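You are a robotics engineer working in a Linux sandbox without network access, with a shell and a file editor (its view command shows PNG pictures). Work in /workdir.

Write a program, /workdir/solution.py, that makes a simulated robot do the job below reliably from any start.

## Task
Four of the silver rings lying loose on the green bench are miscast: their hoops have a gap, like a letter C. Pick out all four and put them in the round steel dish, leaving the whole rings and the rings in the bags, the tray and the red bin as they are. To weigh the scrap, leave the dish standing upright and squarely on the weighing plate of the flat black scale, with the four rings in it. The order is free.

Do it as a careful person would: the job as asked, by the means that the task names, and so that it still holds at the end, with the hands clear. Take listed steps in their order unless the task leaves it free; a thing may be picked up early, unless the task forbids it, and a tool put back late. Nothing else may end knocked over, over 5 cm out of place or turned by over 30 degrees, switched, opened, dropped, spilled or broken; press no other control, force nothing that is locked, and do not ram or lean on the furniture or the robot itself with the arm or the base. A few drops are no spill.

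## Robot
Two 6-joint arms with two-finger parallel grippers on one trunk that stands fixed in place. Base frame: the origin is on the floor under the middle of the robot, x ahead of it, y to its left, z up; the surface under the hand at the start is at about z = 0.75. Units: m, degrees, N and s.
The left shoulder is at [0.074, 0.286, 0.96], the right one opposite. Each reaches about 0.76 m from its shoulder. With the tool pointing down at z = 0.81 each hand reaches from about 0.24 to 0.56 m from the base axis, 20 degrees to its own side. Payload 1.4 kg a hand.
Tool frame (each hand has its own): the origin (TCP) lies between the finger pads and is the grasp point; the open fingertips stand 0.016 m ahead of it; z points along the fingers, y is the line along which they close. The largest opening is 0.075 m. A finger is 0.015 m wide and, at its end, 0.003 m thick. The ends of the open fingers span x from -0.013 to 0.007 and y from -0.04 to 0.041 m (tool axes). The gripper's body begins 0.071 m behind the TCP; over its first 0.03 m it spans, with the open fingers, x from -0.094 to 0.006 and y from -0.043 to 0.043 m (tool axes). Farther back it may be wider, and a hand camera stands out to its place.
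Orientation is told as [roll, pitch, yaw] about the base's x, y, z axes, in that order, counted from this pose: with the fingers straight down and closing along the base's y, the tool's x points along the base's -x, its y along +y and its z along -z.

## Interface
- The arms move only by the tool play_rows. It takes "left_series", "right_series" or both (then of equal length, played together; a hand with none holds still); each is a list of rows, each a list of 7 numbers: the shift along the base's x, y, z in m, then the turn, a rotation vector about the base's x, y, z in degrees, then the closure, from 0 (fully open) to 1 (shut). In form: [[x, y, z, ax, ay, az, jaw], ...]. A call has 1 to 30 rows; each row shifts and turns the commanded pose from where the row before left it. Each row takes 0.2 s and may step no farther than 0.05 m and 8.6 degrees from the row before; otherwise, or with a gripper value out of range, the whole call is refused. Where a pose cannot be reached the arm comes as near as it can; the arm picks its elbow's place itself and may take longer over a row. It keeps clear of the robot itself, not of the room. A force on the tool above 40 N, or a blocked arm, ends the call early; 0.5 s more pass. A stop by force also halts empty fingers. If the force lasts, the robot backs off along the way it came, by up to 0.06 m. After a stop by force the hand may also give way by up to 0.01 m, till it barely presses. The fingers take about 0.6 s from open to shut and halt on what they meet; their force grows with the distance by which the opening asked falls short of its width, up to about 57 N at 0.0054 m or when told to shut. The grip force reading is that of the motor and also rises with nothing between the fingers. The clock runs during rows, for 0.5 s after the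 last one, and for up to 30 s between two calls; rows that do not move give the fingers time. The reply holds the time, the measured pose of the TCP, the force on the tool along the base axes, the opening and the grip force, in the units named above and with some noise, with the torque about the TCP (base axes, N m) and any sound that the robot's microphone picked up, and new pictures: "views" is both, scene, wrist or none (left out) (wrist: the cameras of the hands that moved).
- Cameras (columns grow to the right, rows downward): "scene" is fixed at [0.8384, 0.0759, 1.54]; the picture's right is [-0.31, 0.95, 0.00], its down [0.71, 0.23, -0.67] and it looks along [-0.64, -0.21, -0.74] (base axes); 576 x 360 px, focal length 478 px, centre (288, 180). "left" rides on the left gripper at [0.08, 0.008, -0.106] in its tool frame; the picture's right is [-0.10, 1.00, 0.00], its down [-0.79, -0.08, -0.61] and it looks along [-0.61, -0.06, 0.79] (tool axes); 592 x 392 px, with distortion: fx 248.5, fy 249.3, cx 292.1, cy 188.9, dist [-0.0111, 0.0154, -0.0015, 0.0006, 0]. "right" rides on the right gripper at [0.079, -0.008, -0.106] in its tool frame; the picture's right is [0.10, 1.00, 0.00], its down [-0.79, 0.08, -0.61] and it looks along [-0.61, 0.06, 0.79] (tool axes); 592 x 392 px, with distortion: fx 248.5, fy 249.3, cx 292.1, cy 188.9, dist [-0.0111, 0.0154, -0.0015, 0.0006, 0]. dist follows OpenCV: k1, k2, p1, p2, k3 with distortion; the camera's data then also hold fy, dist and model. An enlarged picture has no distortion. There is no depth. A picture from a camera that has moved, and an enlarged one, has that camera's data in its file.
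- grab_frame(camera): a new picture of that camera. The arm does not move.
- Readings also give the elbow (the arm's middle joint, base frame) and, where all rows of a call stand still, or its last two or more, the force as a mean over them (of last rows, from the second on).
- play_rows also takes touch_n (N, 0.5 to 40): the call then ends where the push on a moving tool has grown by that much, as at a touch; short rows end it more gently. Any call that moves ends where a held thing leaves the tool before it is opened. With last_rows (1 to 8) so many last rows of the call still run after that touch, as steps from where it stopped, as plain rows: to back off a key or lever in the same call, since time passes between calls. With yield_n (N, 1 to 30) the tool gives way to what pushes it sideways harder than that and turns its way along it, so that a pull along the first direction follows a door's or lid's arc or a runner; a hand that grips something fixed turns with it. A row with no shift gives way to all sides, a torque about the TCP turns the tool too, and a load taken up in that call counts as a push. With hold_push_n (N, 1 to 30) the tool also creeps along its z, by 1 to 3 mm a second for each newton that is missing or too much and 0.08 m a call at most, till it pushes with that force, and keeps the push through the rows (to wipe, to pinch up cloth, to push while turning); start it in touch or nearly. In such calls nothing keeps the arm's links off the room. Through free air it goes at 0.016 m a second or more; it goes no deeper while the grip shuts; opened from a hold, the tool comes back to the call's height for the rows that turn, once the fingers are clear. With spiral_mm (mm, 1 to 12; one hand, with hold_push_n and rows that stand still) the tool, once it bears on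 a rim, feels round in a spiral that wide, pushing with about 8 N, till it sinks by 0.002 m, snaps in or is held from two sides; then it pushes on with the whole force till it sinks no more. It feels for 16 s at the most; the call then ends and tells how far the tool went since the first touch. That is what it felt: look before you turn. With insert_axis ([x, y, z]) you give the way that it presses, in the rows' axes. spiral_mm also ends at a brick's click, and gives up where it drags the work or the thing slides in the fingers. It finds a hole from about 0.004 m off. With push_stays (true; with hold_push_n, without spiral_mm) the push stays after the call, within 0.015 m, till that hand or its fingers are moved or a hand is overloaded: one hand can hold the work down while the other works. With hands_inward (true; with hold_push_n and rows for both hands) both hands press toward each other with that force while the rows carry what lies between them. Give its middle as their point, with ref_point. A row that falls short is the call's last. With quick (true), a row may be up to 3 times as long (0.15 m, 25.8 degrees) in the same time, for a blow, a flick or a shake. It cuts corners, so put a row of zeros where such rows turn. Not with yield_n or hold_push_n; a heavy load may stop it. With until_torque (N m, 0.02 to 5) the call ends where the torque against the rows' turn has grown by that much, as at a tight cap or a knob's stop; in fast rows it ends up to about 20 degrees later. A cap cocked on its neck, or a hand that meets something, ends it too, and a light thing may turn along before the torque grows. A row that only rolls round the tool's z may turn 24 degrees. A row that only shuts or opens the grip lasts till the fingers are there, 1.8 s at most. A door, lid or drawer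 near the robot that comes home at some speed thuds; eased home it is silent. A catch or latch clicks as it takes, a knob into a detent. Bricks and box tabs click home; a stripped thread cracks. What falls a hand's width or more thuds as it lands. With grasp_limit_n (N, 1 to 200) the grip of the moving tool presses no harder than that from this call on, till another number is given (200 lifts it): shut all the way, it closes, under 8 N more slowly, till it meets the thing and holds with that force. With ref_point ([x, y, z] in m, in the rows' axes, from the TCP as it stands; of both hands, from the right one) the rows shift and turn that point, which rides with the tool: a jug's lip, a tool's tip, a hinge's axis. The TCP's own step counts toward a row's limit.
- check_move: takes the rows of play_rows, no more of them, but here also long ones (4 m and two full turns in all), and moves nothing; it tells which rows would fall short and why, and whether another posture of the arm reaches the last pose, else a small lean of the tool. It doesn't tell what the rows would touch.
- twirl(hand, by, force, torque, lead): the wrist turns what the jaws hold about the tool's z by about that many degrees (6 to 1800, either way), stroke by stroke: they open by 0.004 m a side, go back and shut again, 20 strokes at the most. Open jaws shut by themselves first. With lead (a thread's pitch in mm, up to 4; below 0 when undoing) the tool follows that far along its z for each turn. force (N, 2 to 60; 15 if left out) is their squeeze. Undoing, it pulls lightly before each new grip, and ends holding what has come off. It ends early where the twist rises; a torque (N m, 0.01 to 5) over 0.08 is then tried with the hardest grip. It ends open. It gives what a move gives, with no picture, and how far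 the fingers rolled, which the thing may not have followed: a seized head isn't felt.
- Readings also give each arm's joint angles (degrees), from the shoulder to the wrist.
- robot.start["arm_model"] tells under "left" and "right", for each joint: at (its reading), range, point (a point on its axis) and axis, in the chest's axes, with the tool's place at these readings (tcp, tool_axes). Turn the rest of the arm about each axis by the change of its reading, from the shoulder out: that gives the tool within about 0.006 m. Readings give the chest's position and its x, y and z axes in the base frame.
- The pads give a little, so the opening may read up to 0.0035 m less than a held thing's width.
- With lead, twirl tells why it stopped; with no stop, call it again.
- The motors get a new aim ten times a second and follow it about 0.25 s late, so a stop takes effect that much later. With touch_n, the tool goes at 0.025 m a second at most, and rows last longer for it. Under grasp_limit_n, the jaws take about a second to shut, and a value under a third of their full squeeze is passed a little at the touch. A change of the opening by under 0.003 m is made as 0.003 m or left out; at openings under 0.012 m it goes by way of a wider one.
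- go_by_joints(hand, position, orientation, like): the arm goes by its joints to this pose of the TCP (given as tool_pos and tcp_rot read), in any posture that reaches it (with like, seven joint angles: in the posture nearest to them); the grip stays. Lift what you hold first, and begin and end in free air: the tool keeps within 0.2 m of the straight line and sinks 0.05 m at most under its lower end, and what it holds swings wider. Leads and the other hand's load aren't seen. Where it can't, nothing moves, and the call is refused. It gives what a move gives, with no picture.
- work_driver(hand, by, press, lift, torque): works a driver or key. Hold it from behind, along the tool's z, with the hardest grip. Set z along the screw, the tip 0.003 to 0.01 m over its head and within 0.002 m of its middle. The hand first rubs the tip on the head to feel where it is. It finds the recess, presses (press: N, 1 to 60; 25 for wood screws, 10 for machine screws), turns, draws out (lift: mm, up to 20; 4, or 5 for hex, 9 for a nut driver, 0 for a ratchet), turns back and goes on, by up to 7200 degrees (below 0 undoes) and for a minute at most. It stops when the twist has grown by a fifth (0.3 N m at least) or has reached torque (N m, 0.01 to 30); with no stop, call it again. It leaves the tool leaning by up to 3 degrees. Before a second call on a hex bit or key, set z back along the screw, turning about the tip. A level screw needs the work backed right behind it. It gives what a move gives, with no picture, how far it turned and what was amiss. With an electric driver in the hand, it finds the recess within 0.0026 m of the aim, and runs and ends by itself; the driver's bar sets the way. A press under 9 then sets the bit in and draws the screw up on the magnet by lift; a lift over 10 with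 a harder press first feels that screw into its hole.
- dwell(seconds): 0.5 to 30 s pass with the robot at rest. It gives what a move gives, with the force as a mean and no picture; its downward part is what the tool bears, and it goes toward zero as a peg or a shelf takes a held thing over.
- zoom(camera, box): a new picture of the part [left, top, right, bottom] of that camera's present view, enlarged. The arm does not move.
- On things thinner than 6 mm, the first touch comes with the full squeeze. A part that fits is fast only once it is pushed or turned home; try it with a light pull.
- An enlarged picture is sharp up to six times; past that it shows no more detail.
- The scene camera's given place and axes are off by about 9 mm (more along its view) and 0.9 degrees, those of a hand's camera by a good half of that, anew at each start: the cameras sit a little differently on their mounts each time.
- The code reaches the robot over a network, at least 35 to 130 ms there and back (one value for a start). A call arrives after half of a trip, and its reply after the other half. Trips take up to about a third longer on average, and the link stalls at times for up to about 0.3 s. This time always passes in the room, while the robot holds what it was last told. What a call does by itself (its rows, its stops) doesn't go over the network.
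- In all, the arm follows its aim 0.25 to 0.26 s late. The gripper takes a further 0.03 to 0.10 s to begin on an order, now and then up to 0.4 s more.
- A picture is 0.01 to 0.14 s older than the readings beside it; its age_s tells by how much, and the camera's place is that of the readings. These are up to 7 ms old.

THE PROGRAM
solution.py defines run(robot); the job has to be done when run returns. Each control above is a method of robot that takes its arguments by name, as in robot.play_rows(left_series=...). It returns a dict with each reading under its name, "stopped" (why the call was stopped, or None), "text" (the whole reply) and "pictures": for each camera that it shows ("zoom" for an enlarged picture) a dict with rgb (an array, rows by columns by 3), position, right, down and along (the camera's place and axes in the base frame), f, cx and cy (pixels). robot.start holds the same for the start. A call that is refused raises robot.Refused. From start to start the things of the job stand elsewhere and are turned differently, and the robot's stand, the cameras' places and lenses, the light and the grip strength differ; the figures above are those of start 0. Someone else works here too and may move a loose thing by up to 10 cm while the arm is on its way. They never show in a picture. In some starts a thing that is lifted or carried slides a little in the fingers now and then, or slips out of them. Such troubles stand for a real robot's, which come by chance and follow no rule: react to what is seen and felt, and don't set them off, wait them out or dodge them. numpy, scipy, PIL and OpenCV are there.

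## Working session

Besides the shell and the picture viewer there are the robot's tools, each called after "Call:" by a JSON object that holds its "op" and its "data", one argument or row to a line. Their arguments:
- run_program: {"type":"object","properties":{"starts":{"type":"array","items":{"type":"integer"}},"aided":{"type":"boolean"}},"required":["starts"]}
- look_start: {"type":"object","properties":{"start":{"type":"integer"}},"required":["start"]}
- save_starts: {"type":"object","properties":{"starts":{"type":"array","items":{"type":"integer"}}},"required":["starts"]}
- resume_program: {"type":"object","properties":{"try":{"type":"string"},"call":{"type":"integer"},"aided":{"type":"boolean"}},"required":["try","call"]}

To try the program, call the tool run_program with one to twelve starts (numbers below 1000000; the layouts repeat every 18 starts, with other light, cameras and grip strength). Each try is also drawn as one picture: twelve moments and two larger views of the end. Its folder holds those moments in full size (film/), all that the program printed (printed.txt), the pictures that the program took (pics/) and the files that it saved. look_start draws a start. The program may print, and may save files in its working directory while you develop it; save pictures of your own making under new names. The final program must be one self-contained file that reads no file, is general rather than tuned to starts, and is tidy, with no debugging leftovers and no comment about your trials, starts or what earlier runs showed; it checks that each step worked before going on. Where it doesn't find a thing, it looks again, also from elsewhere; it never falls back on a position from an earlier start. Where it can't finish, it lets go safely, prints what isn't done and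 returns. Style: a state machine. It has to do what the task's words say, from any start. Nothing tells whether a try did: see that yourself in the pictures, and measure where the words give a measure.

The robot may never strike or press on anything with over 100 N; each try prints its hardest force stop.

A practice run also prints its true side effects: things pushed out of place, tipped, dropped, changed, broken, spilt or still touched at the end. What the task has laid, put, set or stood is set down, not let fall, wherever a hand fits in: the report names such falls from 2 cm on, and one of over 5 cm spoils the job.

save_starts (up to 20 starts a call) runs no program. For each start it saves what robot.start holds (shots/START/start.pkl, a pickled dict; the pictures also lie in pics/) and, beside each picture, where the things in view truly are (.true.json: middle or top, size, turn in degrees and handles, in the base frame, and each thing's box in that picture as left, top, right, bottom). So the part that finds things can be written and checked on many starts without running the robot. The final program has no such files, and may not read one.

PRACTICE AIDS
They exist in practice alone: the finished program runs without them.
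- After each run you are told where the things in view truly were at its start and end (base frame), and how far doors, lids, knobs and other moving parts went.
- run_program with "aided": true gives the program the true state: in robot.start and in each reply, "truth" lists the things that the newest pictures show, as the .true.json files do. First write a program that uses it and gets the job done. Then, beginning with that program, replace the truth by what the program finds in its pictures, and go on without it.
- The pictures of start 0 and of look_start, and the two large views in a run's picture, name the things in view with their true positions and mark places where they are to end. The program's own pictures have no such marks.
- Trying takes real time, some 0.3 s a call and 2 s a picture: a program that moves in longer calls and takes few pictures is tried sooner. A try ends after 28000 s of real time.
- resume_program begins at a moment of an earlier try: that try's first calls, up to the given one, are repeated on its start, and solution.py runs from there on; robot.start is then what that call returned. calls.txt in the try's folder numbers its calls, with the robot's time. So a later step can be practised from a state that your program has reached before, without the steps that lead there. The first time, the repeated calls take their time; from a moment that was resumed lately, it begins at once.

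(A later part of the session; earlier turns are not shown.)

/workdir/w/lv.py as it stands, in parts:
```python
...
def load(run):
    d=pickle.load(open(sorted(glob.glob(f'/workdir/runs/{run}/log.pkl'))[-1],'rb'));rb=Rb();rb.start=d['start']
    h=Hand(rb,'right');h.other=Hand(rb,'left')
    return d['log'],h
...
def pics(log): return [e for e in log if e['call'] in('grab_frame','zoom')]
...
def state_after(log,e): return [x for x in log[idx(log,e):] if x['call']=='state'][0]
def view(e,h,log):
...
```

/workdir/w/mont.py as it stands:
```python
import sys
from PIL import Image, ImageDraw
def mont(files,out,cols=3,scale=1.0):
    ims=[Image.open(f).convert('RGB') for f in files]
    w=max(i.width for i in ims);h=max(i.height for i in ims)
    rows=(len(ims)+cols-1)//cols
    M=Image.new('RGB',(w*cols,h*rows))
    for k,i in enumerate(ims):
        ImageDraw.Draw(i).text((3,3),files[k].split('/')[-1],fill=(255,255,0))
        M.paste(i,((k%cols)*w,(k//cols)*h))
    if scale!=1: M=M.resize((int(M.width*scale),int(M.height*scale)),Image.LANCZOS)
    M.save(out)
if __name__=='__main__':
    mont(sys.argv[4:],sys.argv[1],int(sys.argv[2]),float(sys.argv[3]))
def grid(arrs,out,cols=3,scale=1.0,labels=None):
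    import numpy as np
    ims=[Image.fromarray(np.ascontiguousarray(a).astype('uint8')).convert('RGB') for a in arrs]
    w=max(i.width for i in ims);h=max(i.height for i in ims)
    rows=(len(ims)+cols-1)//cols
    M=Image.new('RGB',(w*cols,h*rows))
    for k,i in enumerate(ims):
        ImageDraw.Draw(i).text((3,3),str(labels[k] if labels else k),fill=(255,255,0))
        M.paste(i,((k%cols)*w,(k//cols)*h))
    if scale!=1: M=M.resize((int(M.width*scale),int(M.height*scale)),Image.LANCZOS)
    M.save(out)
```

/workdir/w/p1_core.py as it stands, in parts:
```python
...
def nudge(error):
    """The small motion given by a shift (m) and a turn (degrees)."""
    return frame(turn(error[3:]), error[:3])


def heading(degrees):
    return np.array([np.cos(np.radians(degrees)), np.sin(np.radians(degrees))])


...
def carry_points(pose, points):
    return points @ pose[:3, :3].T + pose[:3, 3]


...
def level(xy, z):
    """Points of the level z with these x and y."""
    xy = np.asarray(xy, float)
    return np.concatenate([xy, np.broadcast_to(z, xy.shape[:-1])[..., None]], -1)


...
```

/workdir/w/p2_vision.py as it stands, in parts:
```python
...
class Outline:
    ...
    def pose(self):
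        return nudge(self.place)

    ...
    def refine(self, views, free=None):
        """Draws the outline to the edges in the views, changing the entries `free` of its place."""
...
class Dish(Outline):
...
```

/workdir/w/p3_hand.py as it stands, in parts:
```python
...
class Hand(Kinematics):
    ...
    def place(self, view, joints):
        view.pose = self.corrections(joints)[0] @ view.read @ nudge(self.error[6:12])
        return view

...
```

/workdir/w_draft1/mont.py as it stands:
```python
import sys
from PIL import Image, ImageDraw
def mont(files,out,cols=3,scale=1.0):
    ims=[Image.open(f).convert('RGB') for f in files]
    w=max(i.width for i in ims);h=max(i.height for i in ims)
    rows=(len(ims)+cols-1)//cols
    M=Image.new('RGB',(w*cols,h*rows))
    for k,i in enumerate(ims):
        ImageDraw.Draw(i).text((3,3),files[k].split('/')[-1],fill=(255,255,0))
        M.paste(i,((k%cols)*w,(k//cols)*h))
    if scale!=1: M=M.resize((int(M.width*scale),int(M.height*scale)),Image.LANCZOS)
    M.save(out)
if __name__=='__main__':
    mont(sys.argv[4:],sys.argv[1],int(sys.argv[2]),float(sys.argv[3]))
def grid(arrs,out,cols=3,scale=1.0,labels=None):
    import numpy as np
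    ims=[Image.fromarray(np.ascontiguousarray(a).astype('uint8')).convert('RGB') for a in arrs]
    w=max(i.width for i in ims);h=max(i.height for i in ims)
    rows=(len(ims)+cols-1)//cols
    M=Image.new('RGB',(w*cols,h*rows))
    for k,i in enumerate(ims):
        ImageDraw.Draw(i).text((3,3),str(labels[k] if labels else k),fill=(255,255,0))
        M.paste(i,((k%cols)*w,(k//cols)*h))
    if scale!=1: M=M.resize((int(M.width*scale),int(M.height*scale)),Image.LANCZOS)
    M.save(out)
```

Call:
{"op": "run_program", "data": {
  "starts": [100,101,102,103,104,105,106,107,108,109]
}}

```text
start 100: the program ran to its end; ended at 284 s after 124 calls; force stops 0; side effects: none; picture: runs/010_start100/film.png
truly, at the start (base frame, m): miscast open ring middle [0.306, -0.094, 0.754], turned 9.0 degrees; steel weighing dish middle [0.492, -0.065, 0.771], turned -8.0 degrees; miscast open ring middle [0.356, -0.115, 0.754], turned -44.0 degrees; miscast open ring middle [0.304, -0.038, 0.754], turned -144.0 degrees; miscast open ring middle [0.308, 0.009, 0.754], turned 148.0 degrees; bench scale pan top [0.462, 0.18, 0.768], turned 90.0 degrees; slim ring middle [0.39, -0.199, 0.752], turned 90.0 degrees; bench scale middle [0.48, 0.18, 0.759], turned 90.0 degrees; bench scale tare button middle [0.566, 0.235, 0.769], slid to -0.0 (shut 0.0, open 0.002); faceted band ring middle [0.564, 0.311, 0.759], turned -20.0 degrees; small signet ring middle [0.636, 0.126, 0.753], turned -45.0 degrees; small signet ring middle [0.568, -0.333, 0.755], turned -38.0 degrees; faceted band ring middle [0.549, 0.359, 0.757], turned -83.0 degrees; slim ring middle [0.586, -0.319, 0.756], turned -109.0 degrees; faceted band ring middle [0.571, 0.347, 0.767],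 turned -58.0 degrees; faceted band ring middle [0.557, 0.352, 0.756], turned -31.0 degrees
truly, at the end (base frame, m): miscast open ring middle [0.44, 0.183, 0.786], turned -9.0 degrees; steel weighing dish middle [0.465, 0.179, 0.789], turned 13.0 degrees; miscast open ring middle [0.499, 0.174, 0.786], turned -37.0 degrees; miscast open ring middle [0.461, 0.152, 0.786], turned -91.0 degrees; miscast open ring middle [0.469, 0.206, 0.786], turned 143.0 degrees; bench scale pan top [0.462, 0.18, 0.768], turned 90.0 degrees; slim ring middle [0.39, -0.199, 0.752], turned 90.0 degrees; inspection lamp cord middle [0.35, 0.595, 0.754]; bench scale middle [0.48, 0.18, 0.759], turned 90.0 degrees; domed ring middle [0.238, -0.674, 0.758], turned 90.0 degrees; faceted band ring middle [0.549, 0.359, 0.757], turned -83.0 degrees; ring sizing stick middle [0.49, 0.58, 0.851], turned 90.0 degrees; slim ring middle [0.556, -0.361, 0.752], turned 112.0 degrees; small signet ring middle [0.558, -0.403, 0.753], turned 109.0 degrees; small signet ring middle [0.332, -0.674, 0.757], turned 90.0 degrees; faceted band ring middle [0.557, 0.39, 0.759], turned -65.0 degrees
truly, parts that move: bench scale tare button slides from 0 (shut) to 2 (open) mm: -0 at the start, -0 to -0 on the way, -0 at the end
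map sur R R R R cou siz gri shi set cou siz fin | 124 calls 283 s

start 101: the program ran to its end; ended at 907 s after 349 calls; force stops 0; side effects: none; picture: runs/010_start101/film.png
truly, at the start (base frame, m): miscast open ring middle [0.39, -0.038, 0.754], turned 53.0 degrees; steel weighing dish middle [0.482, -0.179, 0.771], turned -176.0 degrees; miscast open ring middle [0.326, -0.057, 0.754], turned 38.0 degrees; miscast open ring middle [0.246, 0.025, 0.754], turned 60.0 degrees; miscast open ring middle [0.28, -0.047, 0.754], turned -140.0 degrees; bench scale pan top [0.462, 0.13, 0.768], turned 90.0 degrees; slim ring middle [0.39, -0.249, 0.752], turned 90.0 degrees; bench scale middle [0.48, 0.13, 0.759], turned 90.0 degrees; small signet ring middle [0.568, -0.383, 0.755], turned -38.0 degrees; slim ring middle [0.586, -0.369, 0.756], turned -109.0 degrees; slim ring middle [0.556, -0.411, 0.752], turned 112.0 degrees; small signet ring middle [0.598, -0.365, 0.753], turned 124.0 degrees; small signet ring middle [0.597, -0.373, 0.762], turned -27.0 degrees; faceted band ring middle [0.564, 0.261, 0.759], turned -20.0 degrees; small signet ring middle [0.594, -0.39, 0.756], turned -161.0 degrees; small signet ring middle [0.608, -0.373, 0.756], turned 107.0 degrees
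truly, at the end (base frame, m): miscast open ring middle [0.601, 0.067, 0.754], turned 138.0 degrees; steel weighing dish middle [0.462, 0.135, 0.789], turned -141.0 degrees; miscast open ring middle [0.569, 0.035, 0.759], turned -156.0 degrees; miscast open ring middle [0.477, 0.182, 0.786], turned 43.0 degrees; miscast open ring middle [0.501, 0.169, 0.79], turned 33.0 degrees; bench scale pan top [0.462, 0.13, 0.768], turned 90.0 degrees; slim ring middle [0.39, -0.249, 0.752], turned 90.0 degrees; faceted band ring middle [0.548, 0.31, 0.757], turned -84.0 degrees; faceted band ring middle [0.556, 0.341, 0.759], turned -64.0 degrees; faceted band ring middle [0.554, 0.34, 0.753], turned -109.0 degrees; faceted band ring middle [0.569, 0.333, 0.759], turned -76.0 degrees; slim ring middle [0.556, -0.411, 0.752], turned 112.0 degrees; faceted band ring middle [0.57, 0.298, 0.767], turned -59.0 degrees; faceted band ring middle [0.573, 0.305, 0.767], turned 131.0 degrees; faceted band ring middle [0.579, 0.348, 0.769], turned 37.0 degrees; bench scale middle [0.48, 0.13, 0.759], turned 90.0 degrees
truly, parts that move: bench scale tare button slides from 0 (shut) to 2 (open) mm: -0 at the start, -0 to -0 on the way, -0 at the end; upper lamp arm turns from -35 (shut) to 25 (open) degrees: -0 at the start, -0 to -0 on the way, -0 at the end; lower lamp arm turns from -25 (shut) to 15 (open) degrees: -0 at the start, -0 to -0 on the way, -0 at the end
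approach: no free pose is in reach
approach: no free pose is in reach
approach: no free pose is in reach
Not done: only 2 of the 4 miscast rings are seen in the dish.
map sur R R R ins R cou siz gri shi set cou sur ins ins ins ins APP cha map sur ins ins ins ins ins ins ins ins APP cha map sur ins ins ins ins APP cha map sur ins ins ins ins ins cou sur ins ins ins cou sur ins ins ins ins ins ins cou siz gri shi set cou siz fin | 349 calls 907 s

start 102: the program ran to its end; ended at 297 s after 127 calls; force stops 0; side effects: none; picture: runs/010_start102/film.png
truly, at the start (base frame, m): miscast open ring middle [0.307, -0.205, 0.754], turned -58.0 degrees; steel weighing dish middle [0.532, -0.147, 0.771], turned 5.0 degrees; miscast open ring middle [0.367, -0.075, 0.754], turned 97.0 degrees; miscast open ring middle [0.398, -0.159, 0.754], turned 79.0 degrees; miscast open ring middle [0.239, -0.097, 0.754], turned 164.0 degrees; bench scale pan top [0.462, 0.08, 0.768], turned 90.0 degrees; slim ring middle [0.39, -0.299, 0.752], turned 90.0 degrees; bench scale middle [0.48, 0.08, 0.759], turned 90.0 degrees; bench scale tare button middle [0.566, 0.135, 0.769], slid to -0.0 (shut 0.0, open 0.002); faceted band ring middle [0.564, 0.211, 0.759], turned -20.0 degrees; small signet ring middle [0.568, -0.433, 0.755], turned -38.0 degrees; slim ring middle [0.586, -0.419, 0.756], turned -109.0 degrees; slim ring middle [0.556, -0.461, 0.752], turned 112.0 degrees; small signet ring middle [0.598, -0.415, 0.753], turned 124.0 degrees; faceted band ring middle [0.549, 0.259, 0.757], turned -83.0 degrees; small signet ring middle [0.597, -0.423, 0.762], turned -27.0 degrees
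truly, at the end (base frame, m): miscast open ring middle [0.451, 0.102, 0.786], turned -52.0 degrees; steel weighing dish middle [0.459, 0.079, 0.789], turned 30.0 degrees; miscast open ring middle [0.489, 0.075, 0.786], turned 119.0 degrees; miscast open ring middle [0.462, 0.054, 0.786], turned -177.0 degrees; miscast open ring middle [0.436, 0.068, 0.786], turned 135.0 degrees; bench scale pan top [0.462, 0.08, 0.768], turned 90.0 degrees; inspection lamp plug middle [0.237, 0.52, 0.812], turned 90.0 degrees; slim ring middle [0.39, -0.299, 0.752], turned 90.0 degrees; inspection lamp cord middle [0.35, 0.495, 0.754]; ring sizing stick middle [0.49, 0.48, 0.851], turned 90.0 degrees; lower lamp arm middle [0.265, 0.703, 0.973], turned to -0.0 degrees (shut -25.0, open 15.0); inspection lamp switch middle [0.339, 0.664, 0.775], slid to -0.0 (shut 0.0, open 0.002); lamp swivel middle [0.29, 0.69, 0.797], turned to -0.0 degrees (shut -120.0, open 150.0); faceted band ring middle [0.551, 0.321, 0.753], turned 24.0 degrees; faceted band ring middle [0.558, 0.307, 0.761], turned 4.0 degrees; faceted band ring middle [0.557, 0.29, 0.759], turned -65.0 degrees
truly, parts that move: bench scale tare button slides from 0 (shut) to 2 (open) mm: -0 at the start, -0 to -0 on the way, -0 at the end; lower lamp arm turns from -25 (shut) to 15 (open) degrees: -0 at the start, -0 to -0 on the way, -0 at the end; inspection lamp switch slides from 0 (shut) to 2 (open) mm: -0 at the start, -0 to -0 on the way, -0 at the end; lamp swivel turns from -120 (shut) to 150 (open) degrees: -0 at the start, -0 to -0 on the way, -0 at the end
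map sur R R R ins R cou siz gri shi set cou siz fin | 127 calls 297 s

start 103: the program ran to its end; ended at 296 s after 132 calls; force stops 0; side effects: none; picture: runs/010_start103/film.png
truly, at the start (base frame, m): miscast open ring middle [0.359, -0.075, 0.754], turned 16.0 degrees; steel weighing dish middle [0.503, -0.063, 0.771], turned -179.0 degrees; miscast open ring middle [0.225, -0.078, 0.754], turned 63.0 degrees; miscast open ring middle [0.221, -0.03, 0.754], turned 45.0 degrees; miscast open ring middle [0.277, 0.027, 0.754], turned -45.0 degrees; bench scale pan top [0.412, 0.13, 0.768], turned 90.0 degrees; bench scale middle [0.43, 0.13, 0.759], turned 90.0 degrees; slim ring middle [0.34, -0.249, 0.752], turned 90.0 degrees; bench scale tare button middle [0.516, 0.185, 0.769], slid to -0.0 (shut 0.0, open 0.002); faceted band ring middle [0.514, 0.261, 0.759], turned -20.0 degrees; faceted band ring middle [0.499, 0.309, 0.757], turned -83.0 degrees; faceted band ring middle [0.521, 0.297, 0.767], turned -58.0 degrees; faceted band ring middle [0.507, 0.302, 0.756], turned -31.0 degrees; faceted band ring middle [0.523, 0.291, 0.763], turned 12.0 degrees; faceted band ring middle [0.532, 0.28, 0.759], turned -42.0 degrees; faceted band ring middle [0.523, 0.305, 0.767], turned 132.0 degrees
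truly, at the end (base frame, m): miscast open ring middle [0.436, 0.139, 0.786], turned -41.0 degrees; steel weighing dish middle [0.41, 0.129, 0.789], turned -157.0 degrees; miscast open ring middle [0.418, 0.104, 0.786], turned 130.0 degrees; miscast open ring middle [0.384, 0.118, 0.786], turned -20.0 degrees; miscast open ring middle [0.402, 0.152, 0.786], turned -41.0 degrees; bench scale pan top [0.412, 0.13, 0.768], turned 90.0 degrees; inspection lamp plug middle [0.187, 0.57, 0.812], turned 90.0 degrees; slim ring middle [0.34, -0.249, 0.752], turned 90.0 degrees; inspection lamp cord middle [0.3, 0.545, 0.754]; ring sizing stick middle [0.44, 0.53, 0.851], turned 90.0 degrees; faceted band ring middle [0.499, 0.309, 0.757], turned -83.0 degrees; faceted band ring middle [0.508, 0.357, 0.761], turned 4.0 degrees; faceted band ring middle [0.501, 0.371, 0.753], turned 24.0 degrees; faceted band ring middle [0.507, 0.34, 0.759], turned -65.0 degrees; faceted band ring middle [0.505, 0.34, 0.753], turned -109.0 degrees; faceted band ring middle [0.515, 0.381, 0.759], turned -39.0 degrees
truly, parts that move: bench scale tare button slides from 0 (shut) to 2 (open) mm: -0 at the start, -0 to -0 on the way, -0 at the end
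map sur R R R ins R cou siz gri shi set cou siz fin | 132 calls 296 s

start 104: the program ran to its end; ended at 288 s after 124 calls; force stops 0; side effects: none; picture: runs/010_start104/film.png
truly, at the start (base frame, m): miscast open ring middle [0.401, 0.017, 0.754], turned 6.0 degrees; steel weighing dish middle [0.592, -0.081, 0.771], turned 3.0 degrees; miscast open ring middle [0.301, 0.032, 0.754], turned 57.0 degrees; miscast open ring middle [0.389, -0.12, 0.754], turned 179.0 degrees; miscast open ring middle [0.377, -0.027, 0.754], turned -13.0 degrees; bench scale pan top [0.512, 0.13, 0.768], turned 90.0 degrees; bench scale middle [0.53, 0.13, 0.759], turned 90.0 degrees; slim ring middle [0.44, -0.249, 0.752], turned 90.0 degrees; bench scale tare button middle [0.616, 0.185, 0.769], slid to -0.0 (shut 0.0, open 0.002); faceted band ring middle [0.614, 0.261, 0.759], turned -20.0 degrees; faceted band ring middle [0.599, 0.309, 0.757], turned -83.0 degrees; faceted band ring middle [0.607, 0.302, 0.756], turned -31.0 degrees; faceted band ring middle [0.621, 0.297, 0.767], turned -58.0 degrees; faceted band ring middle [0.623, 0.291, 0.763], turned 12.0 degrees; faceted band ring middle [0.623, 0.305, 0.767], turned 132.0 degrees; faceted band ring middle [0.642, 0.291, 0.772], turned -120.0 degrees
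truly, at the end (base frame, m): miscast open ring middle [0.514, 0.155, 0.786], turned -64.0 degrees; steel weighing dish middle [0.509, 0.128, 0.789], turned 25.0 degrees; miscast open ring middle [0.509, 0.107, 0.786], turned 136.0 degrees; miscast open ring middle [0.537, 0.125, 0.786], turned -48.0 degrees; miscast open ring middle [0.482, 0.131, 0.786], turned -17.0 degrees; bench scale pan top [0.512, 0.13, 0.768], turned 90.0 degrees; slim ring middle [0.44, -0.249, 0.752], turned 90.0 degrees; inspection lamp cord middle [0.4, 0.545, 0.754]; ring sizing stick middle [0.54, 0.53, 0.851], turned 90.0 degrees; faceted band ring middle [0.599, 0.309, 0.757], turned -83.0 degrees; faceted band ring middle [0.601, 0.371, 0.753], turned 24.0 degrees; domed ring middle [0.288, -0.724, 0.758], turned 90.0 degrees; faceted band ring middle [0.608, 0.357, 0.761], turned 4.0 degrees; faceted band ring middle [0.607, 0.34, 0.759], turned -65.0 degrees; bench scale middle [0.53, 0.13, 0.759], turned 90.0 degrees; faceted band ring middle [0.605, 0.34, 0.753], turned -109.0 degrees
truly, parts that move: bench scale tare button slides from 0 (shut) to 2 (open) mm: -0 at the start, -0 to -0 on the way, -0 at the end
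map sur R R R R cou siz gri shi set cou siz fin | 124 calls 288 s

start 105: the program ran to its end; ended at 307 s after 130 calls; force stops 0; side effects: none; picture: runs/010_start105/film.png
truly, at the start (base frame, m): miscast open ring middle [0.394, -0.152, 0.754], turned -34.0 degrees; steel weighing dish middle [0.528, -0.163, 0.771], turned -88.0 degrees; miscast open ring middle [0.301, -0.1, 0.754], turned -137.0 degrees; miscast open ring middle [0.373, 0.103, 0.754], turned 28.0 degrees; miscast open ring middle [0.288, -0.062, 0.754], turned -64.0 degrees; bench scale pan top [0.512, 0.13, 0.768], turned 90.0 degrees; bench scale middle [0.53, 0.13, 0.759], turned 90.0 degrees; slim ring middle [0.44, -0.249, 0.752], turned 90.0 degrees; bench scale tare button middle [0.616, 0.185, 0.769], slid to -0.0 (shut 0.0, open 0.002); faceted band ring middle [0.614, 0.261, 0.759], turned -20.0 degrees; faceted band ring middle [0.599, 0.309, 0.757], turned -83.0 degrees; faceted band ring middle [0.607, 0.302, 0.756], turned -31.0 degrees; faceted band ring middle [0.621, 0.297, 0.767], turned -58.0 degrees; faceted band ring middle [0.623, 0.291, 0.763], turned 12.0 degrees; faceted band ring middle [0.623, 0.305, 0.767], turned 132.0 degrees; faceted band ring middle [0.632, 0.28, 0.759], turned -42.0 degrees
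truly, at the end (base frame, m): miscast open ring middle [0.528, 0.151, 0.786], turned -46.0 degrees; steel weighing dish middle [0.512, 0.13, 0.789], turned -61.0 degrees; miscast open ring middle [0.535, 0.113, 0.786], turned -78.0 degrees; miscast open ring middle [0.487, 0.142, 0.786], turned 15.0 degrees; miscast open ring middle [0.498, 0.104, 0.786], turned -40.0 degrees; bench scale pan top [0.512, 0.13, 0.768], turned 90.0 degrees; inspection lamp plug middle [0.287, 0.57, 0.812], turned 90.0 degrees; slim ring middle [0.44, -0.249, 0.752], turned 90.0 degrees; inspection lamp cord middle [0.4, 0.545, 0.754]; ring sizing stick middle [0.54, 0.53, 0.851], turned 90.0 degrees; slim ring middle [0.606, -0.411, 0.752], turned 112.0 degrees; domed ring middle [0.288, -0.724, 0.758], turned 90.0 degrees; faceted band ring middle [0.599, 0.309, 0.757], turned -83.0 degrees; faceted band ring middle [0.601, 0.371, 0.753], turned 24.0 degrees; faceted band ring middle [0.608, 0.357, 0.761], turned 4.0 degrees; faceted band ring middle [0.607, 0.34, 0.759], turned -65.0 degrees
truly, parts that move: bench scale tare button slides from 0 (shut) to 2 (open) mm: -0 at the start, -0 to -0 on the way, -0 at the end; lower lamp arm turns from -25 (shut) to 15 (open) degrees: -0 at the start, -0 to -0 on the way, -0 at the end; upper lamp arm turns from -35 (shut) to 25 (open) degrees: -0 at the start, -0 to -0 on the way, -0 at the end
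map sur R R R R cou siz gri shi set cou siz fin | 130 calls 307 s

start 106: the program ran to its end; ended at 294 s after 137 calls; force stops 0; side effects: none; picture: runs/010_start106/film.png
truly, at the start (base frame, m): miscast open ring middle [0.389, -0.016, 0.754], turned -98.0 degrees; steel weighing dish middle [0.53, -0.063, 0.771], turned 155.0 degrees; miscast open ring middle [0.208, 0.051, 0.754], turned -16.0 degrees; miscast open ring middle [0.319, -0.039, 0.754], turned 145.0 degrees; miscast open ring middle [0.325, 0.096, 0.754], turned -4.0 degrees; bench scale pan top [0.462, 0.18, 0.768], turned 90.0 degrees; bench scale middle [0.48, 0.18, 0.759], turned 90.0 degrees; slim ring middle [0.39, -0.199, 0.752], turned 90.0 degrees; bench scale tare button middle [0.566, 0.235, 0.769], slid to -0.0 (shut 0.0, open 0.002); faceted band ring middle [0.564, 0.311, 0.759], turned -20.0 degrees; faceted band ring middle [0.549, 0.359, 0.757], turned -83.0 degrees; faceted band ring middle [0.557, 0.352, 0.756], turned -31.0 degrees; faceted band ring middle [0.571, 0.347, 0.767], turned -58.0 degrees; faceted band ring middle [0.573, 0.341, 0.763], turned 12.0 degrees; faceted band ring middle [0.582, 0.33, 0.759], turned -42.0 degrees; faceted band ring middle [0.573, 0.355, 0.767], turned 132.0 degrees
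truly, at the end (base frame, m): miscast open ring middle [0.473, 0.152, 0.786], turned -40.0 degrees; steel weighing dish middle [0.461, 0.179, 0.789], turned 178.0 degrees; miscast open ring middle [0.435, 0.169, 0.786], turned -37.0 degrees; miscast open ring middle [0.456, 0.206, 0.786], turned 146.0 degrees; miscast open ring middle [0.509, 0.186, 0.79], turned 121.0 degrees; bench scale pan top [0.462, 0.18, 0.768], turned 90.0 degrees; inspection lamp plug middle [0.237, 0.62, 0.812], turned 90.0 degrees; slim ring middle [0.39, -0.199, 0.752], turned 90.0 degrees; inspection lamp cord middle [0.35, 0.595, 0.754]; bench scale middle [0.48, 0.18, 0.759], turned 90.0 degrees; domed ring middle [0.238, -0.674, 0.758], turned 90.0 degrees; faceted band ring middle [0.549, 0.359, 0.757], turned -83.0 degrees; ring sizing stick middle [0.49, 0.58, 0.851], turned 90.0 degrees; slim ring middle [0.556, -0.361, 0.752], turned 112.0 degrees; small signet ring middle [0.558, -0.403, 0.753], turned 109.0 degrees; small signet ring middle [0.332, -0.674, 0.757], turned 90.0 degrees
truly, parts that move: bench scale tare button slides from 0 (shut) to 2 (open) mm: -0 at the start, -0 to -0 on the way, -0 at the end
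map sur ins R ins R R ins R cou siz gri shi set cou siz fin | 137 calls 294 s

start 107: the program ran to its end; ended at 301 s after 138 calls; force stops 0; side effects: none; picture: runs/010_start107/film.png
truly, at the start (base frame, m): miscast open ring middle [0.235, -0.11, 0.754], turned 169.0 degrees; steel weighing dish middle [0.526, -0.166, 0.771], turned 58.0 degrees; miscast open ring middle [0.383, -0.083, 0.754], turned -156.0 degrees; miscast open ring middle [0.301, 0.007, 0.754], turned 77.0 degrees; miscast open ring middle [0.323, -0.075, 0.754], turned 65.0 degrees; bench scale pan top [0.462, 0.13, 0.768], turned 90.0 degrees; slim ring middle [0.39, -0.249, 0.752], turned 90.0 degrees; bench scale middle [0.48, 0.13, 0.759], turned 90.0 degrees; small signet ring middle [0.568, -0.383, 0.755], turned -38.0 degrees; slim ring middle [0.586, -0.369, 0.756], turned -109.0 degrees; slim ring middle [0.556, -0.411, 0.752], turned 112.0 degrees; small signet ring middle [0.598, -0.365, 0.753], turned 124.0 degrees; small signet ring middle [0.597, -0.373, 0.762], turned -27.0 degrees; small signet ring middle [0.593, -0.391, 0.756], turned -161.0 degrees; small signet ring middle [0.608, -0.373, 0.756], turned 107.0 degrees; small signet ring middle [0.584, -0.407, 0.763], turned -82.0 degrees
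truly, at the end (base frame, m): miscast open ring middle [0.439, 0.11, 0.786], turned 135.0 degrees; steel weighing dish middle [0.461, 0.124, 0.789], turned 87.0 degrees; miscast open ring middle [0.446, 0.147, 0.786], turned 166.0 degrees; miscast open ring middle [0.471, 0.096, 0.786], turned 104.0 degrees; miscast open ring middle [0.484, 0.138, 0.786], turned 139.0 degrees; bench scale pan top [0.462, 0.13, 0.768], turned 90.0 degrees; slim ring middle [0.39, -0.249, 0.752], turned 90.0 degrees; inspection lamp cord middle [0.35, 0.545, 0.754]; ring sizing stick middle [0.49, 0.53, 0.851], turned 90.0 degrees; faceted band ring middle [0.549, 0.309, 0.757], turned -83.0 degrees; slim ring middle [0.556, -0.411, 0.752], turned 112.0 degrees; faceted band ring middle [0.551, 0.371, 0.753], turned 24.0 degrees; faceted band ring middle [0.557, 0.34, 0.759], turned -65.0 degrees; small signet ring middle [0.568, -0.383, 0.755], turned -38.0 degrees; small signet ring middle [0.558, -0.453, 0.753], turned 109.0 degrees; faceted band ring middle [0.557, 0.302, 0.756], turned -31.0 degrees
truly, parts that move: bench scale tare button slides from 0 (shut) to 2 (open) mm: -0 at the start, -0 to -0 on the way, -0 at the end
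map sur R R R R cou siz gri shi set cou siz fin | 138 calls 301 s

start 108: the program ran to its end; ended at 288 s after 136 calls; force stops 0; side effects: none; picture: runs/010_start108/film.png
truly, at the start (base frame, m): miscast open ring middle [0.192, -0.124, 0.754], turned 10.0 degrees; steel weighing dish middle [0.458, -0.232, 0.771], turned -57.0 degrees; miscast open ring middle [0.306, -0.158, 0.754], turned 73.0 degrees; miscast open ring middle [0.328, -0.062, 0.754], turned -152.0 degrees; miscast open ring middle [0.194, 0.093, 0.754], turned -27.0 degrees; bench scale pan top [0.412, 0.08, 0.768], turned 90.0 degrees; bench scale middle [0.43, 0.08, 0.759], turned 90.0 degrees; slim ring middle [0.34, -0.299, 0.752], turned 90.0 degrees; bench scale tare button middle [0.516, 0.135, 0.769], slid to -0.0 (shut 0.0, open 0.002); faceted band ring middle [0.514, 0.211, 0.759], turned -20.0 degrees; faceted band ring middle [0.499, 0.259, 0.757], turned -83.0 degrees; faceted band ring middle [0.507, 0.252, 0.756], turned -31.0 degrees; faceted band ring middle [0.521, 0.247, 0.767], turned -58.0 degrees; faceted band ring middle [0.523, 0.241, 0.763], turned 12.0 degrees; small signet ring middle [0.586, 0.026, 0.753], turned -45.0 degrees; faceted band ring middle [0.532, 0.23, 0.759], turned -42.0 degrees
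truly, at the end (base frame, m): miscast open ring middle [0.388, 0.062, 0.786], turned 46.0 degrees; steel weighing dish middle [0.408, 0.077, 0.789], turned -19.0 degrees; miscast open ring middle [0.427, 0.055, 0.786], turned 106.0 degrees; miscast open ring middle [0.436, 0.099, 0.786], turned -133.0 degrees; miscast open ring middle [0.392, 0.1, 0.786], turned -10.0 degrees; bench scale pan top [0.412, 0.08, 0.768], turned 90.0 degrees; slim ring middle [0.34, -0.299, 0.752], turned 90.0 degrees; inspection lamp cord middle [0.3, 0.495, 0.754]; ring sizing stick middle [0.44, 0.48, 0.851], turned 90.0 degrees; faceted band ring middle [0.501, 0.321, 0.753], turned 24.0 degrees; faceted band ring middle [0.508, 0.307, 0.761], turned 4.0 degrees; faceted band ring middle [0.507, 0.29, 0.759], turned -65.0 degrees; faceted band ring middle [0.515, 0.331, 0.759], turned -39.0 degrees; faceted band ring middle [0.505, 0.29, 0.753], turned -109.0 degrees; faceted band ring middle [0.499, 0.259, 0.757], turned -83.0 degrees; faceted band ring middle [0.517, 0.342, 0.753], turned 81.0 degrees
truly, parts that move: bench scale tare button slides from 0 (shut) to 2 (open) mm: -0 at the start, -0 to -0 on the way, -0 at the end; upper lamp arm turns from -35 (shut) to 25 (open) degrees: -0 at the start, -0 to -0 on the way, -0 at the end; lower lamp arm turns from -25 (shut) to 15 (open) degrees: -0 at the start, -0 to -0 on the way, -0 at the end
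solution.py:1175: RuntimeWarning: invalid value encountered in arccos
  if name == 'pinch': extra = 'w %.1f lean %.0f rel %.0f' % (h.width * 1e3, np.degrees(np.arccos(-job.grasp[2, 2])), wrap(bearing(job.grasp[:2, 1]) - 90 - job.ring.yaw, 180))
map sur R R R R cou siz gri shi set cou siz fin | 136 calls 288 s

start 109: the program ran to its end; ended at 294 s after 135 calls; force stops 0; side effects: none; picture: runs/010_start109/film.png
truly, at the start (base frame, m): miscast open ring middle [0.411, -0.054, 0.754], turned 14.0 degrees; steel weighing dish middle [0.576, -0.117, 0.771], turned -4.0 degrees; miscast open ring middle [0.355, 0.091, 0.754], turned -11.0 degrees; miscast open ring middle [0.388, -0.102, 0.754], turned 154.0 degrees; miscast open ring middle [0.23, 0.073, 0.754], turned 76.0 degrees; bench scale pan top [0.512, 0.13, 0.768], turned 90.0 degrees; slim ring middle [0.44, -0.249, 0.752], turned 90.0 degrees; bench scale middle [0.53, 0.13, 0.759], turned 90.0 degrees; bench scale tare button middle [0.616, 0.185, 0.769], slid to -0.0 (shut 0.0, open 0.002); faceted band ring middle [0.614, 0.261, 0.759], turned -20.0 degrees; faceted band ring middle [0.598, 0.309, 0.757], turned -83.0 degrees; faceted band ring middle [0.607, 0.302, 0.756], turned -31.0 degrees; faceted band ring middle [0.621, 0.297, 0.767], turned -58.0 degrees; faceted band ring middle [0.623, 0.292, 0.763], turned 12.0 degrees; faceted band ring middle [0.632, 0.28, 0.759], turned -42.0 degrees; faceted band ring middle [0.623, 0.305, 0.767], turned 132.0 degrees
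truly, at the end (base frame, m): miscast open ring middle [0.537, 0.164, 0.786], turned -13.0 degrees; steel weighing dish middle [0.516, 0.129, 0.789], turned 19.0 degrees; miscast open ring middle [0.544, 0.116, 0.786], turned -30.0 degrees; miscast open ring middle [0.498, 0.149, 0.786], turned 137.0 degrees; miscast open ring middle [0.5, 0.107, 0.786], turned 100.0 degrees; bench scale pan top [0.512, 0.13, 0.768], turned 90.0 degrees; slim ring middle [0.44, -0.249, 0.752], turned 90.0 degrees; inspection lamp cord middle [0.4, 0.546, 0.754]; ring sizing stick middle [0.54, 0.53, 0.851], turned 90.0 degrees; domed ring middle [0.288, -0.724, 0.758], turned 90.0 degrees; faceted band ring middle [0.598, 0.309, 0.757], turned -83.0 degrees; faceted band ring middle [0.601, 0.371, 0.753], turned 24.0 degrees; faceted band ring middle [0.608, 0.358, 0.761], turned 4.0 degrees; faceted band ring middle [0.607, 0.34, 0.759], turned -65.0 degrees; faceted band ring middle [0.604, 0.34, 0.753], turned -109.0 degrees; slim ring middle [0.606, -0.411, 0.752], turned 112.0 degrees
truly, parts that move: bench scale tare button slides from 0 (shut) to 2 (open) mm: -0 at the start, -0 to -0 on the way, -0 at the end
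solution.py:1175: RuntimeWarning: invalid value encountered in arccos
  if name == 'pinch': extra = 'w %.1f lean %.0f rel %.0f' % (h.width * 1e3, np.degrees(np.arccos(-job.grasp[2, 2])), wrap(bearing(job.grasp[:2, 1]) - 90 - job.ring.yaw, 180))
map sur R R R R cou siz gri shi set cou siz fin | 135 calls 294 s
```

```bash
cd /workdir/w; sed -n 24,40p ../runs/010_start101/notes.txt | cut -c1-230; python3 lv.py 010_start101 moves 100 135 | cut -c1-200; python3 - <<'E'
from lv import *
log,h=load('010_start101')
print([(e['n'],e['state'],e['call']) for e in pics(log) if 100<e['n']<135])
E
```

```text
101 227s count dish [ 471.  -180.7  792. ] 0.84 scores [83 82 80 76 33]
103 232s size_up off [  19.1 -308.4  -18. ] dish 0.84 scale 0.65
110 247s grip_dish w 2.4 dish [ 472.2 -182.9  792. ] 0.57
   ! 113 shift_dish None ['heard: thud']
120 266s shift_dish 
124 277s set_down 
128 281s count dish [450.9 118.5 810. ] 0.72 scores [81 62 16]
144 327s survey dish [451.5 117.6] 1.00 scale [468.8 127.5] -0.8 0.72 spots [[401, 47], [380, -252], [573, 38], [624, 71]] mount [0.6 0.2 7.6]
147 339s inspect [ 375.9 -254.1] y227 r8.7 f0.38 [ 44  83 100 101] False
151 349s inspect [418.7  48. ] y272 r2.1 f0.39 [ 45  86 100 100] False
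154 354s inspect [564.4  41.6] y10 r6.7 f0.17 [37 -4  0  0] False
157 359s inspect [593.   65.1] y136 r9.4 f0.41 [40 90  6  7] True
157 approach RAISED no free pose is in reach
157 359s change_hands 
160 372s map_bench 
175 420s survey dish [450.6 118.7] 1.00 scale [467.1 128.4] 179.9 0.84 spots [[428, 218], [377, -249], [403, 47], [444, 49]] mount [-4.   0.4  2.5]
179 437s inspect [ 377.7 -250.4] y265 r8.6 f0.39 [ 46  63  99 100] False
102 size_up 13 pos [ 416.1   43.8 1020.5] low 991.7 q-c [-0.4 -0.5  0.   0.1 -0.3  0.2] F [-4.9 -5.1 -3.4] w 74.9 g 0 
104 grip_dish 22 pos [ 384.6 -211.1  846.6] low 826.0 q-c [ 0.   0.2 -0.3  0.6 -0.4 -0.5] F [ 2.4  2.4 -0.4] w 30.0 g 0 
105 grip_dish 5 pos [ 389.9 -209.9  824.7] low 804.2 q-c [-0.1 -0.8 -0.3  0.6 -0.3 -0.1] F [-0.1  0.3  1.4] w 30.0 g 0 
107 grip_dish 5 pos [ 392.1 -212.7  813.1] low 792.7 q-c [-0.  -0.6  0.   0.9 -0.2  0.4] F [-4.3 -1.1  0.7] w 30.0 g 0 
108 grip_dish 3 pos [ 396.8 -209.4  815.4] low 794.7 q-c [-0.2 -0.2  0.2  0.8 -0.3  0.1] F [-2.2 -1.3  0.5] w 30.0 g 0 
109 grip_dish 7 pos [ 402.9 -209.2  788.9] low 768.3 q-c [-0.1 -0.7  0.1  0.5 -0.2 -0.1] F [-1.2  0.3  1.8] w 30.0 g 0 
110 grip_dish 3 pos [ 405.7 -208.2  790. ] low 773.5 q-c [-0.1 -0.7  0.1 -0.4 -0.1 -0.3] F [-1.7 -0.6  3.9] w 2.4 g 56 
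111 shift_dish 24 pos [ 404.2 -207.8  825.5] low 809.0 q-c [-0.1  1.4  1.4  2.3 -0.9  0.3] F [-0.3 -0.3 -5.7] w 2.4 g 56 
113 shift_dish 30 pos [410.7  61.6 828.6] low 812.1 q-c [-1.3 -0.9  3.3  1.6 -1.   0.6] F [-3.3 -5.7 -1.6] w 2.4 g 56 
114 shift_dish 6 pos [409.5  72.1 831.9] low 815.4 q-c [-0.4 -0.1  1.3  2.4 -0.6  0.4] F [-3.5 -6.3 -1.9] w 2.2 g 56 
115 shift_dish 3 pos [408.1  72.5 831.2] low 814.7 q-c [-0.3 -0.5  0.9  1.9 -0.4  0.1] F [ 0.8 -0.6 -0.6] w 2.2 g 56 
116 shift_dish 3 pos [408.2  71.  828.8] low 812.3 q-c [-0.1 -0.7  0.6  1.6 -0.3  0.5] F [-2.8 -3.9  0.6] w 2.2 g 56 
117 shift_dish 2 pos [407.2  71.4 828.1] low 811.6 q-c [-0.2 -1.   0.9  1.2 -0.1  0.2] F [-2.3 -2.7  0.3] w 2.2 g 55 
118 shift_dish 2 pos [407.4  70.9 827.2] low 810.7 q-c [-0.1 -1.   0.9  0.9 -0.1  0.6] F [-2.7 -4.1  2.8] w 2.2 g 56 
119 shift_dish 2 pos [407.1  71.  826.8] low 810.3 q-c [-0.2 -1.   0.5  0.9  0.1  0.2] F [-3.9 -5.4  0.7] w 2.2 g 56 
121 set_down 10 pos [408.6  68.7 820.9] low 804.3 q-c [-0.3 -2.3 -0.3  3.1  0.4  0.5] F [-0.3 -1.2  6.1] w 2.2 g 56 
122 set_down 17 pos [407.3  69.5 819.5] low 803.0 q-c [-0.3 -3.3 -1.3  0.7  1.1  0.1] F [-2.4 -3.8  9.2] w 2.2 g 56 
123 set_down 3 pos [405.   69.2 807.9] low 789.7 q-c [-0.3 -2.4 -0.2 -0.9  0.5 -0.2] F [-1.3 -2.   4.2] w 14.2 g 1 
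124 set_down 6 pos [391.9  53.  828.8] low 810.9 q-c [-0.2  0.8 -0.4 -0.2  0.3 -0.1] F [ 2.8  3.6 -0.9] w 14.2 g 0 
125 count 5 pos [381.5  40.9 826.8] low 809.3 q-c [-0.2  1.   0.3  0.1  0.1 -0. ] F [-0.4  0.8 -1.9] w 14.2 g 0 
126 count 10 pos [402.8  75.4 980.8] low 951.9 q-c [-0.1  0.7 -0.1  0.2 -0.3  0.3] F [3.8 4.5 1.8] w 74.6 g 0 
129 survey 30 pos [ 271.4 -190.5  931.6] low 914.7 q-c [ 0.4  0.5 -0.8 -0.1  0.4 -1.6] F [1.1 0.6 1.5] w 74.6 g 0 
130 survey 4 pos [ 269.7 -191.   931. ] low 914.1 q-c [-0.   0.4 -0.3 -0.   0.1 -0.3] F [3.  1.2 1.6] w 74.6 g 0 
132 survey 12 pos [260.9  18.1 909.3] low 884.1 q-c [-0.3 -0.8  0.6  0.1  0.4 -0.2] F [-2.8 -3.3 -0.3] w 74.6 g 0 
134 survey 22 pos [269.3 -21.1 880.1] low 863.8 q-c [-0.3  0.4  0.   0.2 -0.4  0.4] F [1.7 2.7 0.3] w 74.6 g 0 
[(101, 'count', 'zoom'), (103, 'size_up', 'grab_frame'), (106, 'grip_dish', 'grab_frame'), (112, 'shift_dish', 'grab_frame'), (120, 'shift_dish', 'grab_frame'), (127, 'count', 'grab_frame'), (128, 'count', 'zoom'), (131, 'survey', 'grab_frame'), (133, 'survey', 'grab_frame')]
```

```bash
cd /workdir/w; python3 lv.py 010_start101 '[103,106,112,120,127,128]' 3; ls ../runs/010_start101/film; sed -n 108,126p ../runs/010_start101/calls.txt | cut -c1-160
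```

```text
00_0s.png
01_48s.png
02_88s.png
03_113s.png
04_165s.png
05_238s.png
06_327s.png
07_447s.png
08_604s.png
09_701s.png
10_810s.png
11_907s.png
108 243.4 s play_rows
109 245.4 s play_rows
110 246.8 s play_rows
111 252.3 s play_rows
112 252.4 s grab_frame
113 259.1 s play_rows
114 260.9 s play_rows
115 262.1 s play_rows
116 263.3 s play_rows
117 264.3 s play_rows
118 265.3 s play_rows
119 266.3 s play_rows
120 266.4 s grab_frame
121 269.2 s play_rows
122 273.3 s play_rows
123 274.7 s play_rows
124 276.6 s play_rows
125 278.3 s play_rows
126 281.0 s play_rows
```

View /workdir/w/a.png

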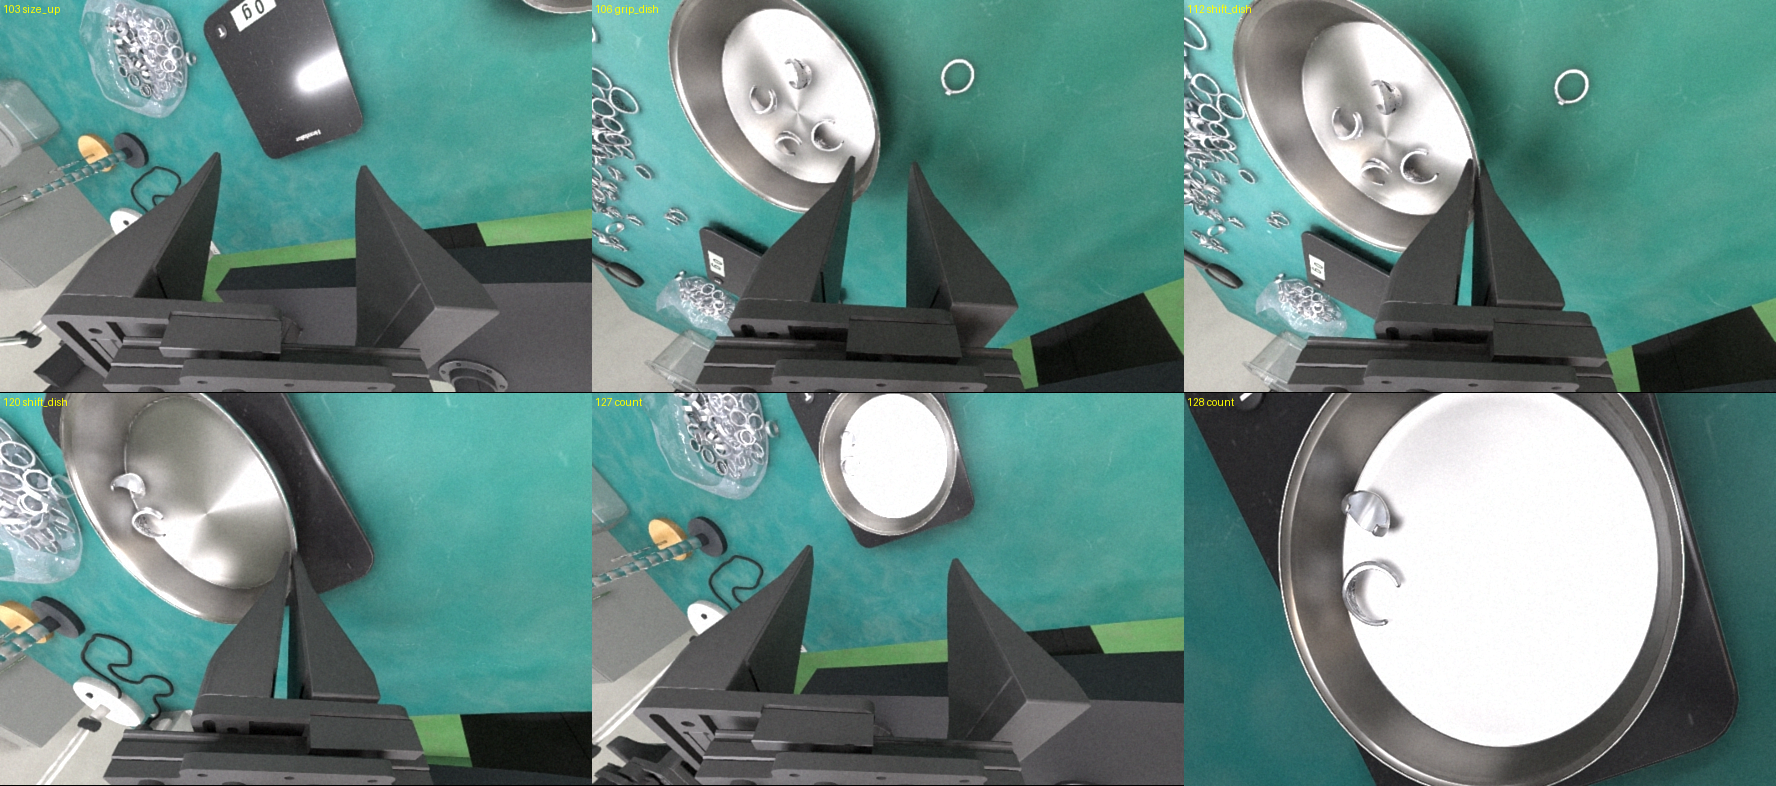

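```bash
cd /workdir/w; grep -l thud ../runs/0*/notes.txt; grep -h "^   !" ../runs/010*/notes.txt | cut -c1-150; cat > t28.py <<'E'
from lv import *
for run in sys.argv[1:]:
    log,h=load(run)
    for e in pics(log):
        if e['state']=='shift_dish':
            s=state_after(log,e);v=view(e,h,log);k=h.other if e['hand']=='left' else h
            tool=v.pose@np.linalg.inv(k.mount@nudge(k.error[6:12]))
            d=Dish();want=carry_points(tool@np.linalg.inv(s['grasp']),s['dish'][:3]);d.place[:3]=want
            d.refine([v],[0,1,2,3,4]).refine([v],[0,1,2,3,4])
            u=want[:2]-tool[:2,3];u/=np.linalg.norm(u);n=d.pose[:3,2];w=np.array([-u[1],u[0]])
            base=carry_points(d.pose,level(.064*heading(np.arange(0,360,10)).T,-.042))
            print(run,e['n'],'sup %.2f'%d.support,'off',(d.place[:3]-want)*1e3,'droop %.1f roll %.1f'%(np.degrees(n[:2]@u),np.degrees(n[:2]@w)),'base z %.1f..%.1f'%(base[:,2].min()*1e3-768,base[:,2].max()*1e3-768),'w %.1f'%(e['width']*1e3))
E
python3 t28.py 010_start10{0,1,2,3,4,5,6,7,8,9} 009_start{21,27,31,33,34}
```

```text
../runs/010_start101/notes.txt
   ! 113 shift_dish None ['heard: thud']
010_start100 110 sup 0.33 off [ 1.1 -3.1 -5.2] droop 1.6 roll -0.4 base z 9.2..12.9 w 2.5
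010_start100 113 sup 0.33 off [-3.9 -7.7  3.4] droop 4.1 roll 3.6 base z 16.8..29.0 w 2.2
010_start101 112 sup 0.22 off [-3.  -0.4 -1.5] droop 2.4 roll -0.7 base z 15.4..21.0 w 2.4
010_start101 120 sup 0.30 off [  6.   -4.4 -11. ] droop 2.3 roll 5.0 base z 3.5..15.8 w 2.2
010_start101 336 sup 0.28 off [-0.6  4.4 -3.6] droop 1.9 roll -0.0 base z 12.6..16.7 w 3.1
010_start101 339 sup 0.27 off [-0.8  4.4 -3.5] droop 1.9 roll 0.2 base z 12.2..16.5 w 3.1
010_start102 114 sup 0.32 off [-5.5 -1.1  2.6] droop 2.1 roll 2.8 base z 15.2..22.9 w 2.4
010_start102 116 sup 0.32 off [-6.1 -4.5  4.7] droop 2.8 roll 2.8 base z 20.0..28.8 w 2.4
010_start103 118 sup 0.36 off [-5.3 -1.1 -2.3] droop 2.9 roll 0.8 base z 12.1..18.8 w 4.5
010_start103 121 sup 0.34 off [-8.8 -6.9  6.2] droop 4.3 roll 3.5 base z 18.9..31.2 w 4.5
010_start104 109 sup 0.36 off [-5.9  0.6  0.6] droop 2.2 roll 2.2 base z 14.4..21.4 w 4.0
010_start104 113 sup 0.37 off [-5.  -1.  -1.8] droop 2.6 roll 0.8 base z 10.2..16.3 w 4.0
010_start105 114 sup 0.33 off [-2.2  0.7 -4.8] droop 1.4 roll -0.5 base z 10.4..13.6 w 4.3
010_start105 118 sup 0.33 off [-4.1 -2.  -1.2] droop 2.2 roll 1.0 base z 14.9..20.3 w 4.3
010_start106 122 sup 0.00 off [0. 0. 0.] droop 0.0 roll 0.0 base z 16.9..16.9 w 5.2
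010_start106 126 sup 0.00 off [0. 0. 0.] droop 0.0 roll 0.0 base z 18.7..18.7 w 5.2
010_start107 124 sup 0.30 off [-2.9 -2.6 -3.5] droop 1.8 roll -0.6 base z 12.4..16.8 w 2.3
010_start107 127 sup 0.30 off [-1.1 -4.  -3.3] droop 1.9 roll -0.2 base z 15.5..19.8 w 2.3
010_start108 122 sup 0.29 off [-2.9  4.2 -3.5] droop 2.7 roll -0.3 base z 9.9..15.9 w 2.8
010_start108 125 sup 0.30 off [ 13.8   5.2 -30.9] droop 1.1 roll 22.8 base z -34.9..16.0 w 2.8
010_start109 121 sup 0.36 off [-1.9 -1.4 -6.4] droop 2.6 roll 2.1 base z 5.9..13.4 w 4.6
010_start109 124 sup 0.33 off [-6.7 -5.6  2. ] droop 4.4 roll 4.0 base z 14.7..28.0 w 4.6
009_start21 265 sup 0.42 off [-4.3  2.7 -5.2] droop 2.9 roll 0.4 base z 8.9..15.4 w 2.6
009_start21 269 sup 0.33 off [ 17.8   0.5 -32.5] droop 4.3 roll 26.3 base z -38.5..20.9 w 2.6
009_start27 113 sup 0.34 off [-3.2  3.2 -3.5] droop 1.7 roll -0.1 base z 10.9..14.6 w 4.3
009_start27 116 sup 0.34 off [-4.6  0.9 -3.1] droop 1.8 roll -0.4 base z 15.8..19.9 w 4.3
009_start31 125 sup 0.34 off [-2.8 -2.2 -2.5] droop 2.1 roll 0.4 base z 12.5..17.1 w 5.0
009_start31 127 sup 0.33 off [-2.9 -4.4 -0.7] droop 2.2 roll 0.4 base z 17.6..22.7 w 4.8
009_start31 151 sup 0.33 off [-2.5 -5.1  0.1] droop 2.3 roll 0.3 base z 17.1..22.3 w 4.5
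009_start31 154 sup 0.34 off [-1.4 -4.1 -1.8] droop 2.4 roll 0.0 base z 12.4..17.7 w 4.5
009_start33 106 sup 0.36 off [-2.7 -1.2 -6.3] droop 2.5 roll -0.4 base z 7.6..13.3 w 4.0
009_start33 110 sup 0.33 off [-4.4 -4.3 -2.3] droop 3.5 roll 0.8 base z 12.7..20.6 w 4.0
009_start34 110 sup 0.28 off [  3.6   0.  -14.5] droop 0.2 roll 9.6 base z -7.0..14.5 w 5.0
009_start34 114 sup 0.22 off [  7.2  -0.6 -17.2] droop 2.1 roll 14.8 base z -14.2..19.1 w 5.0
```

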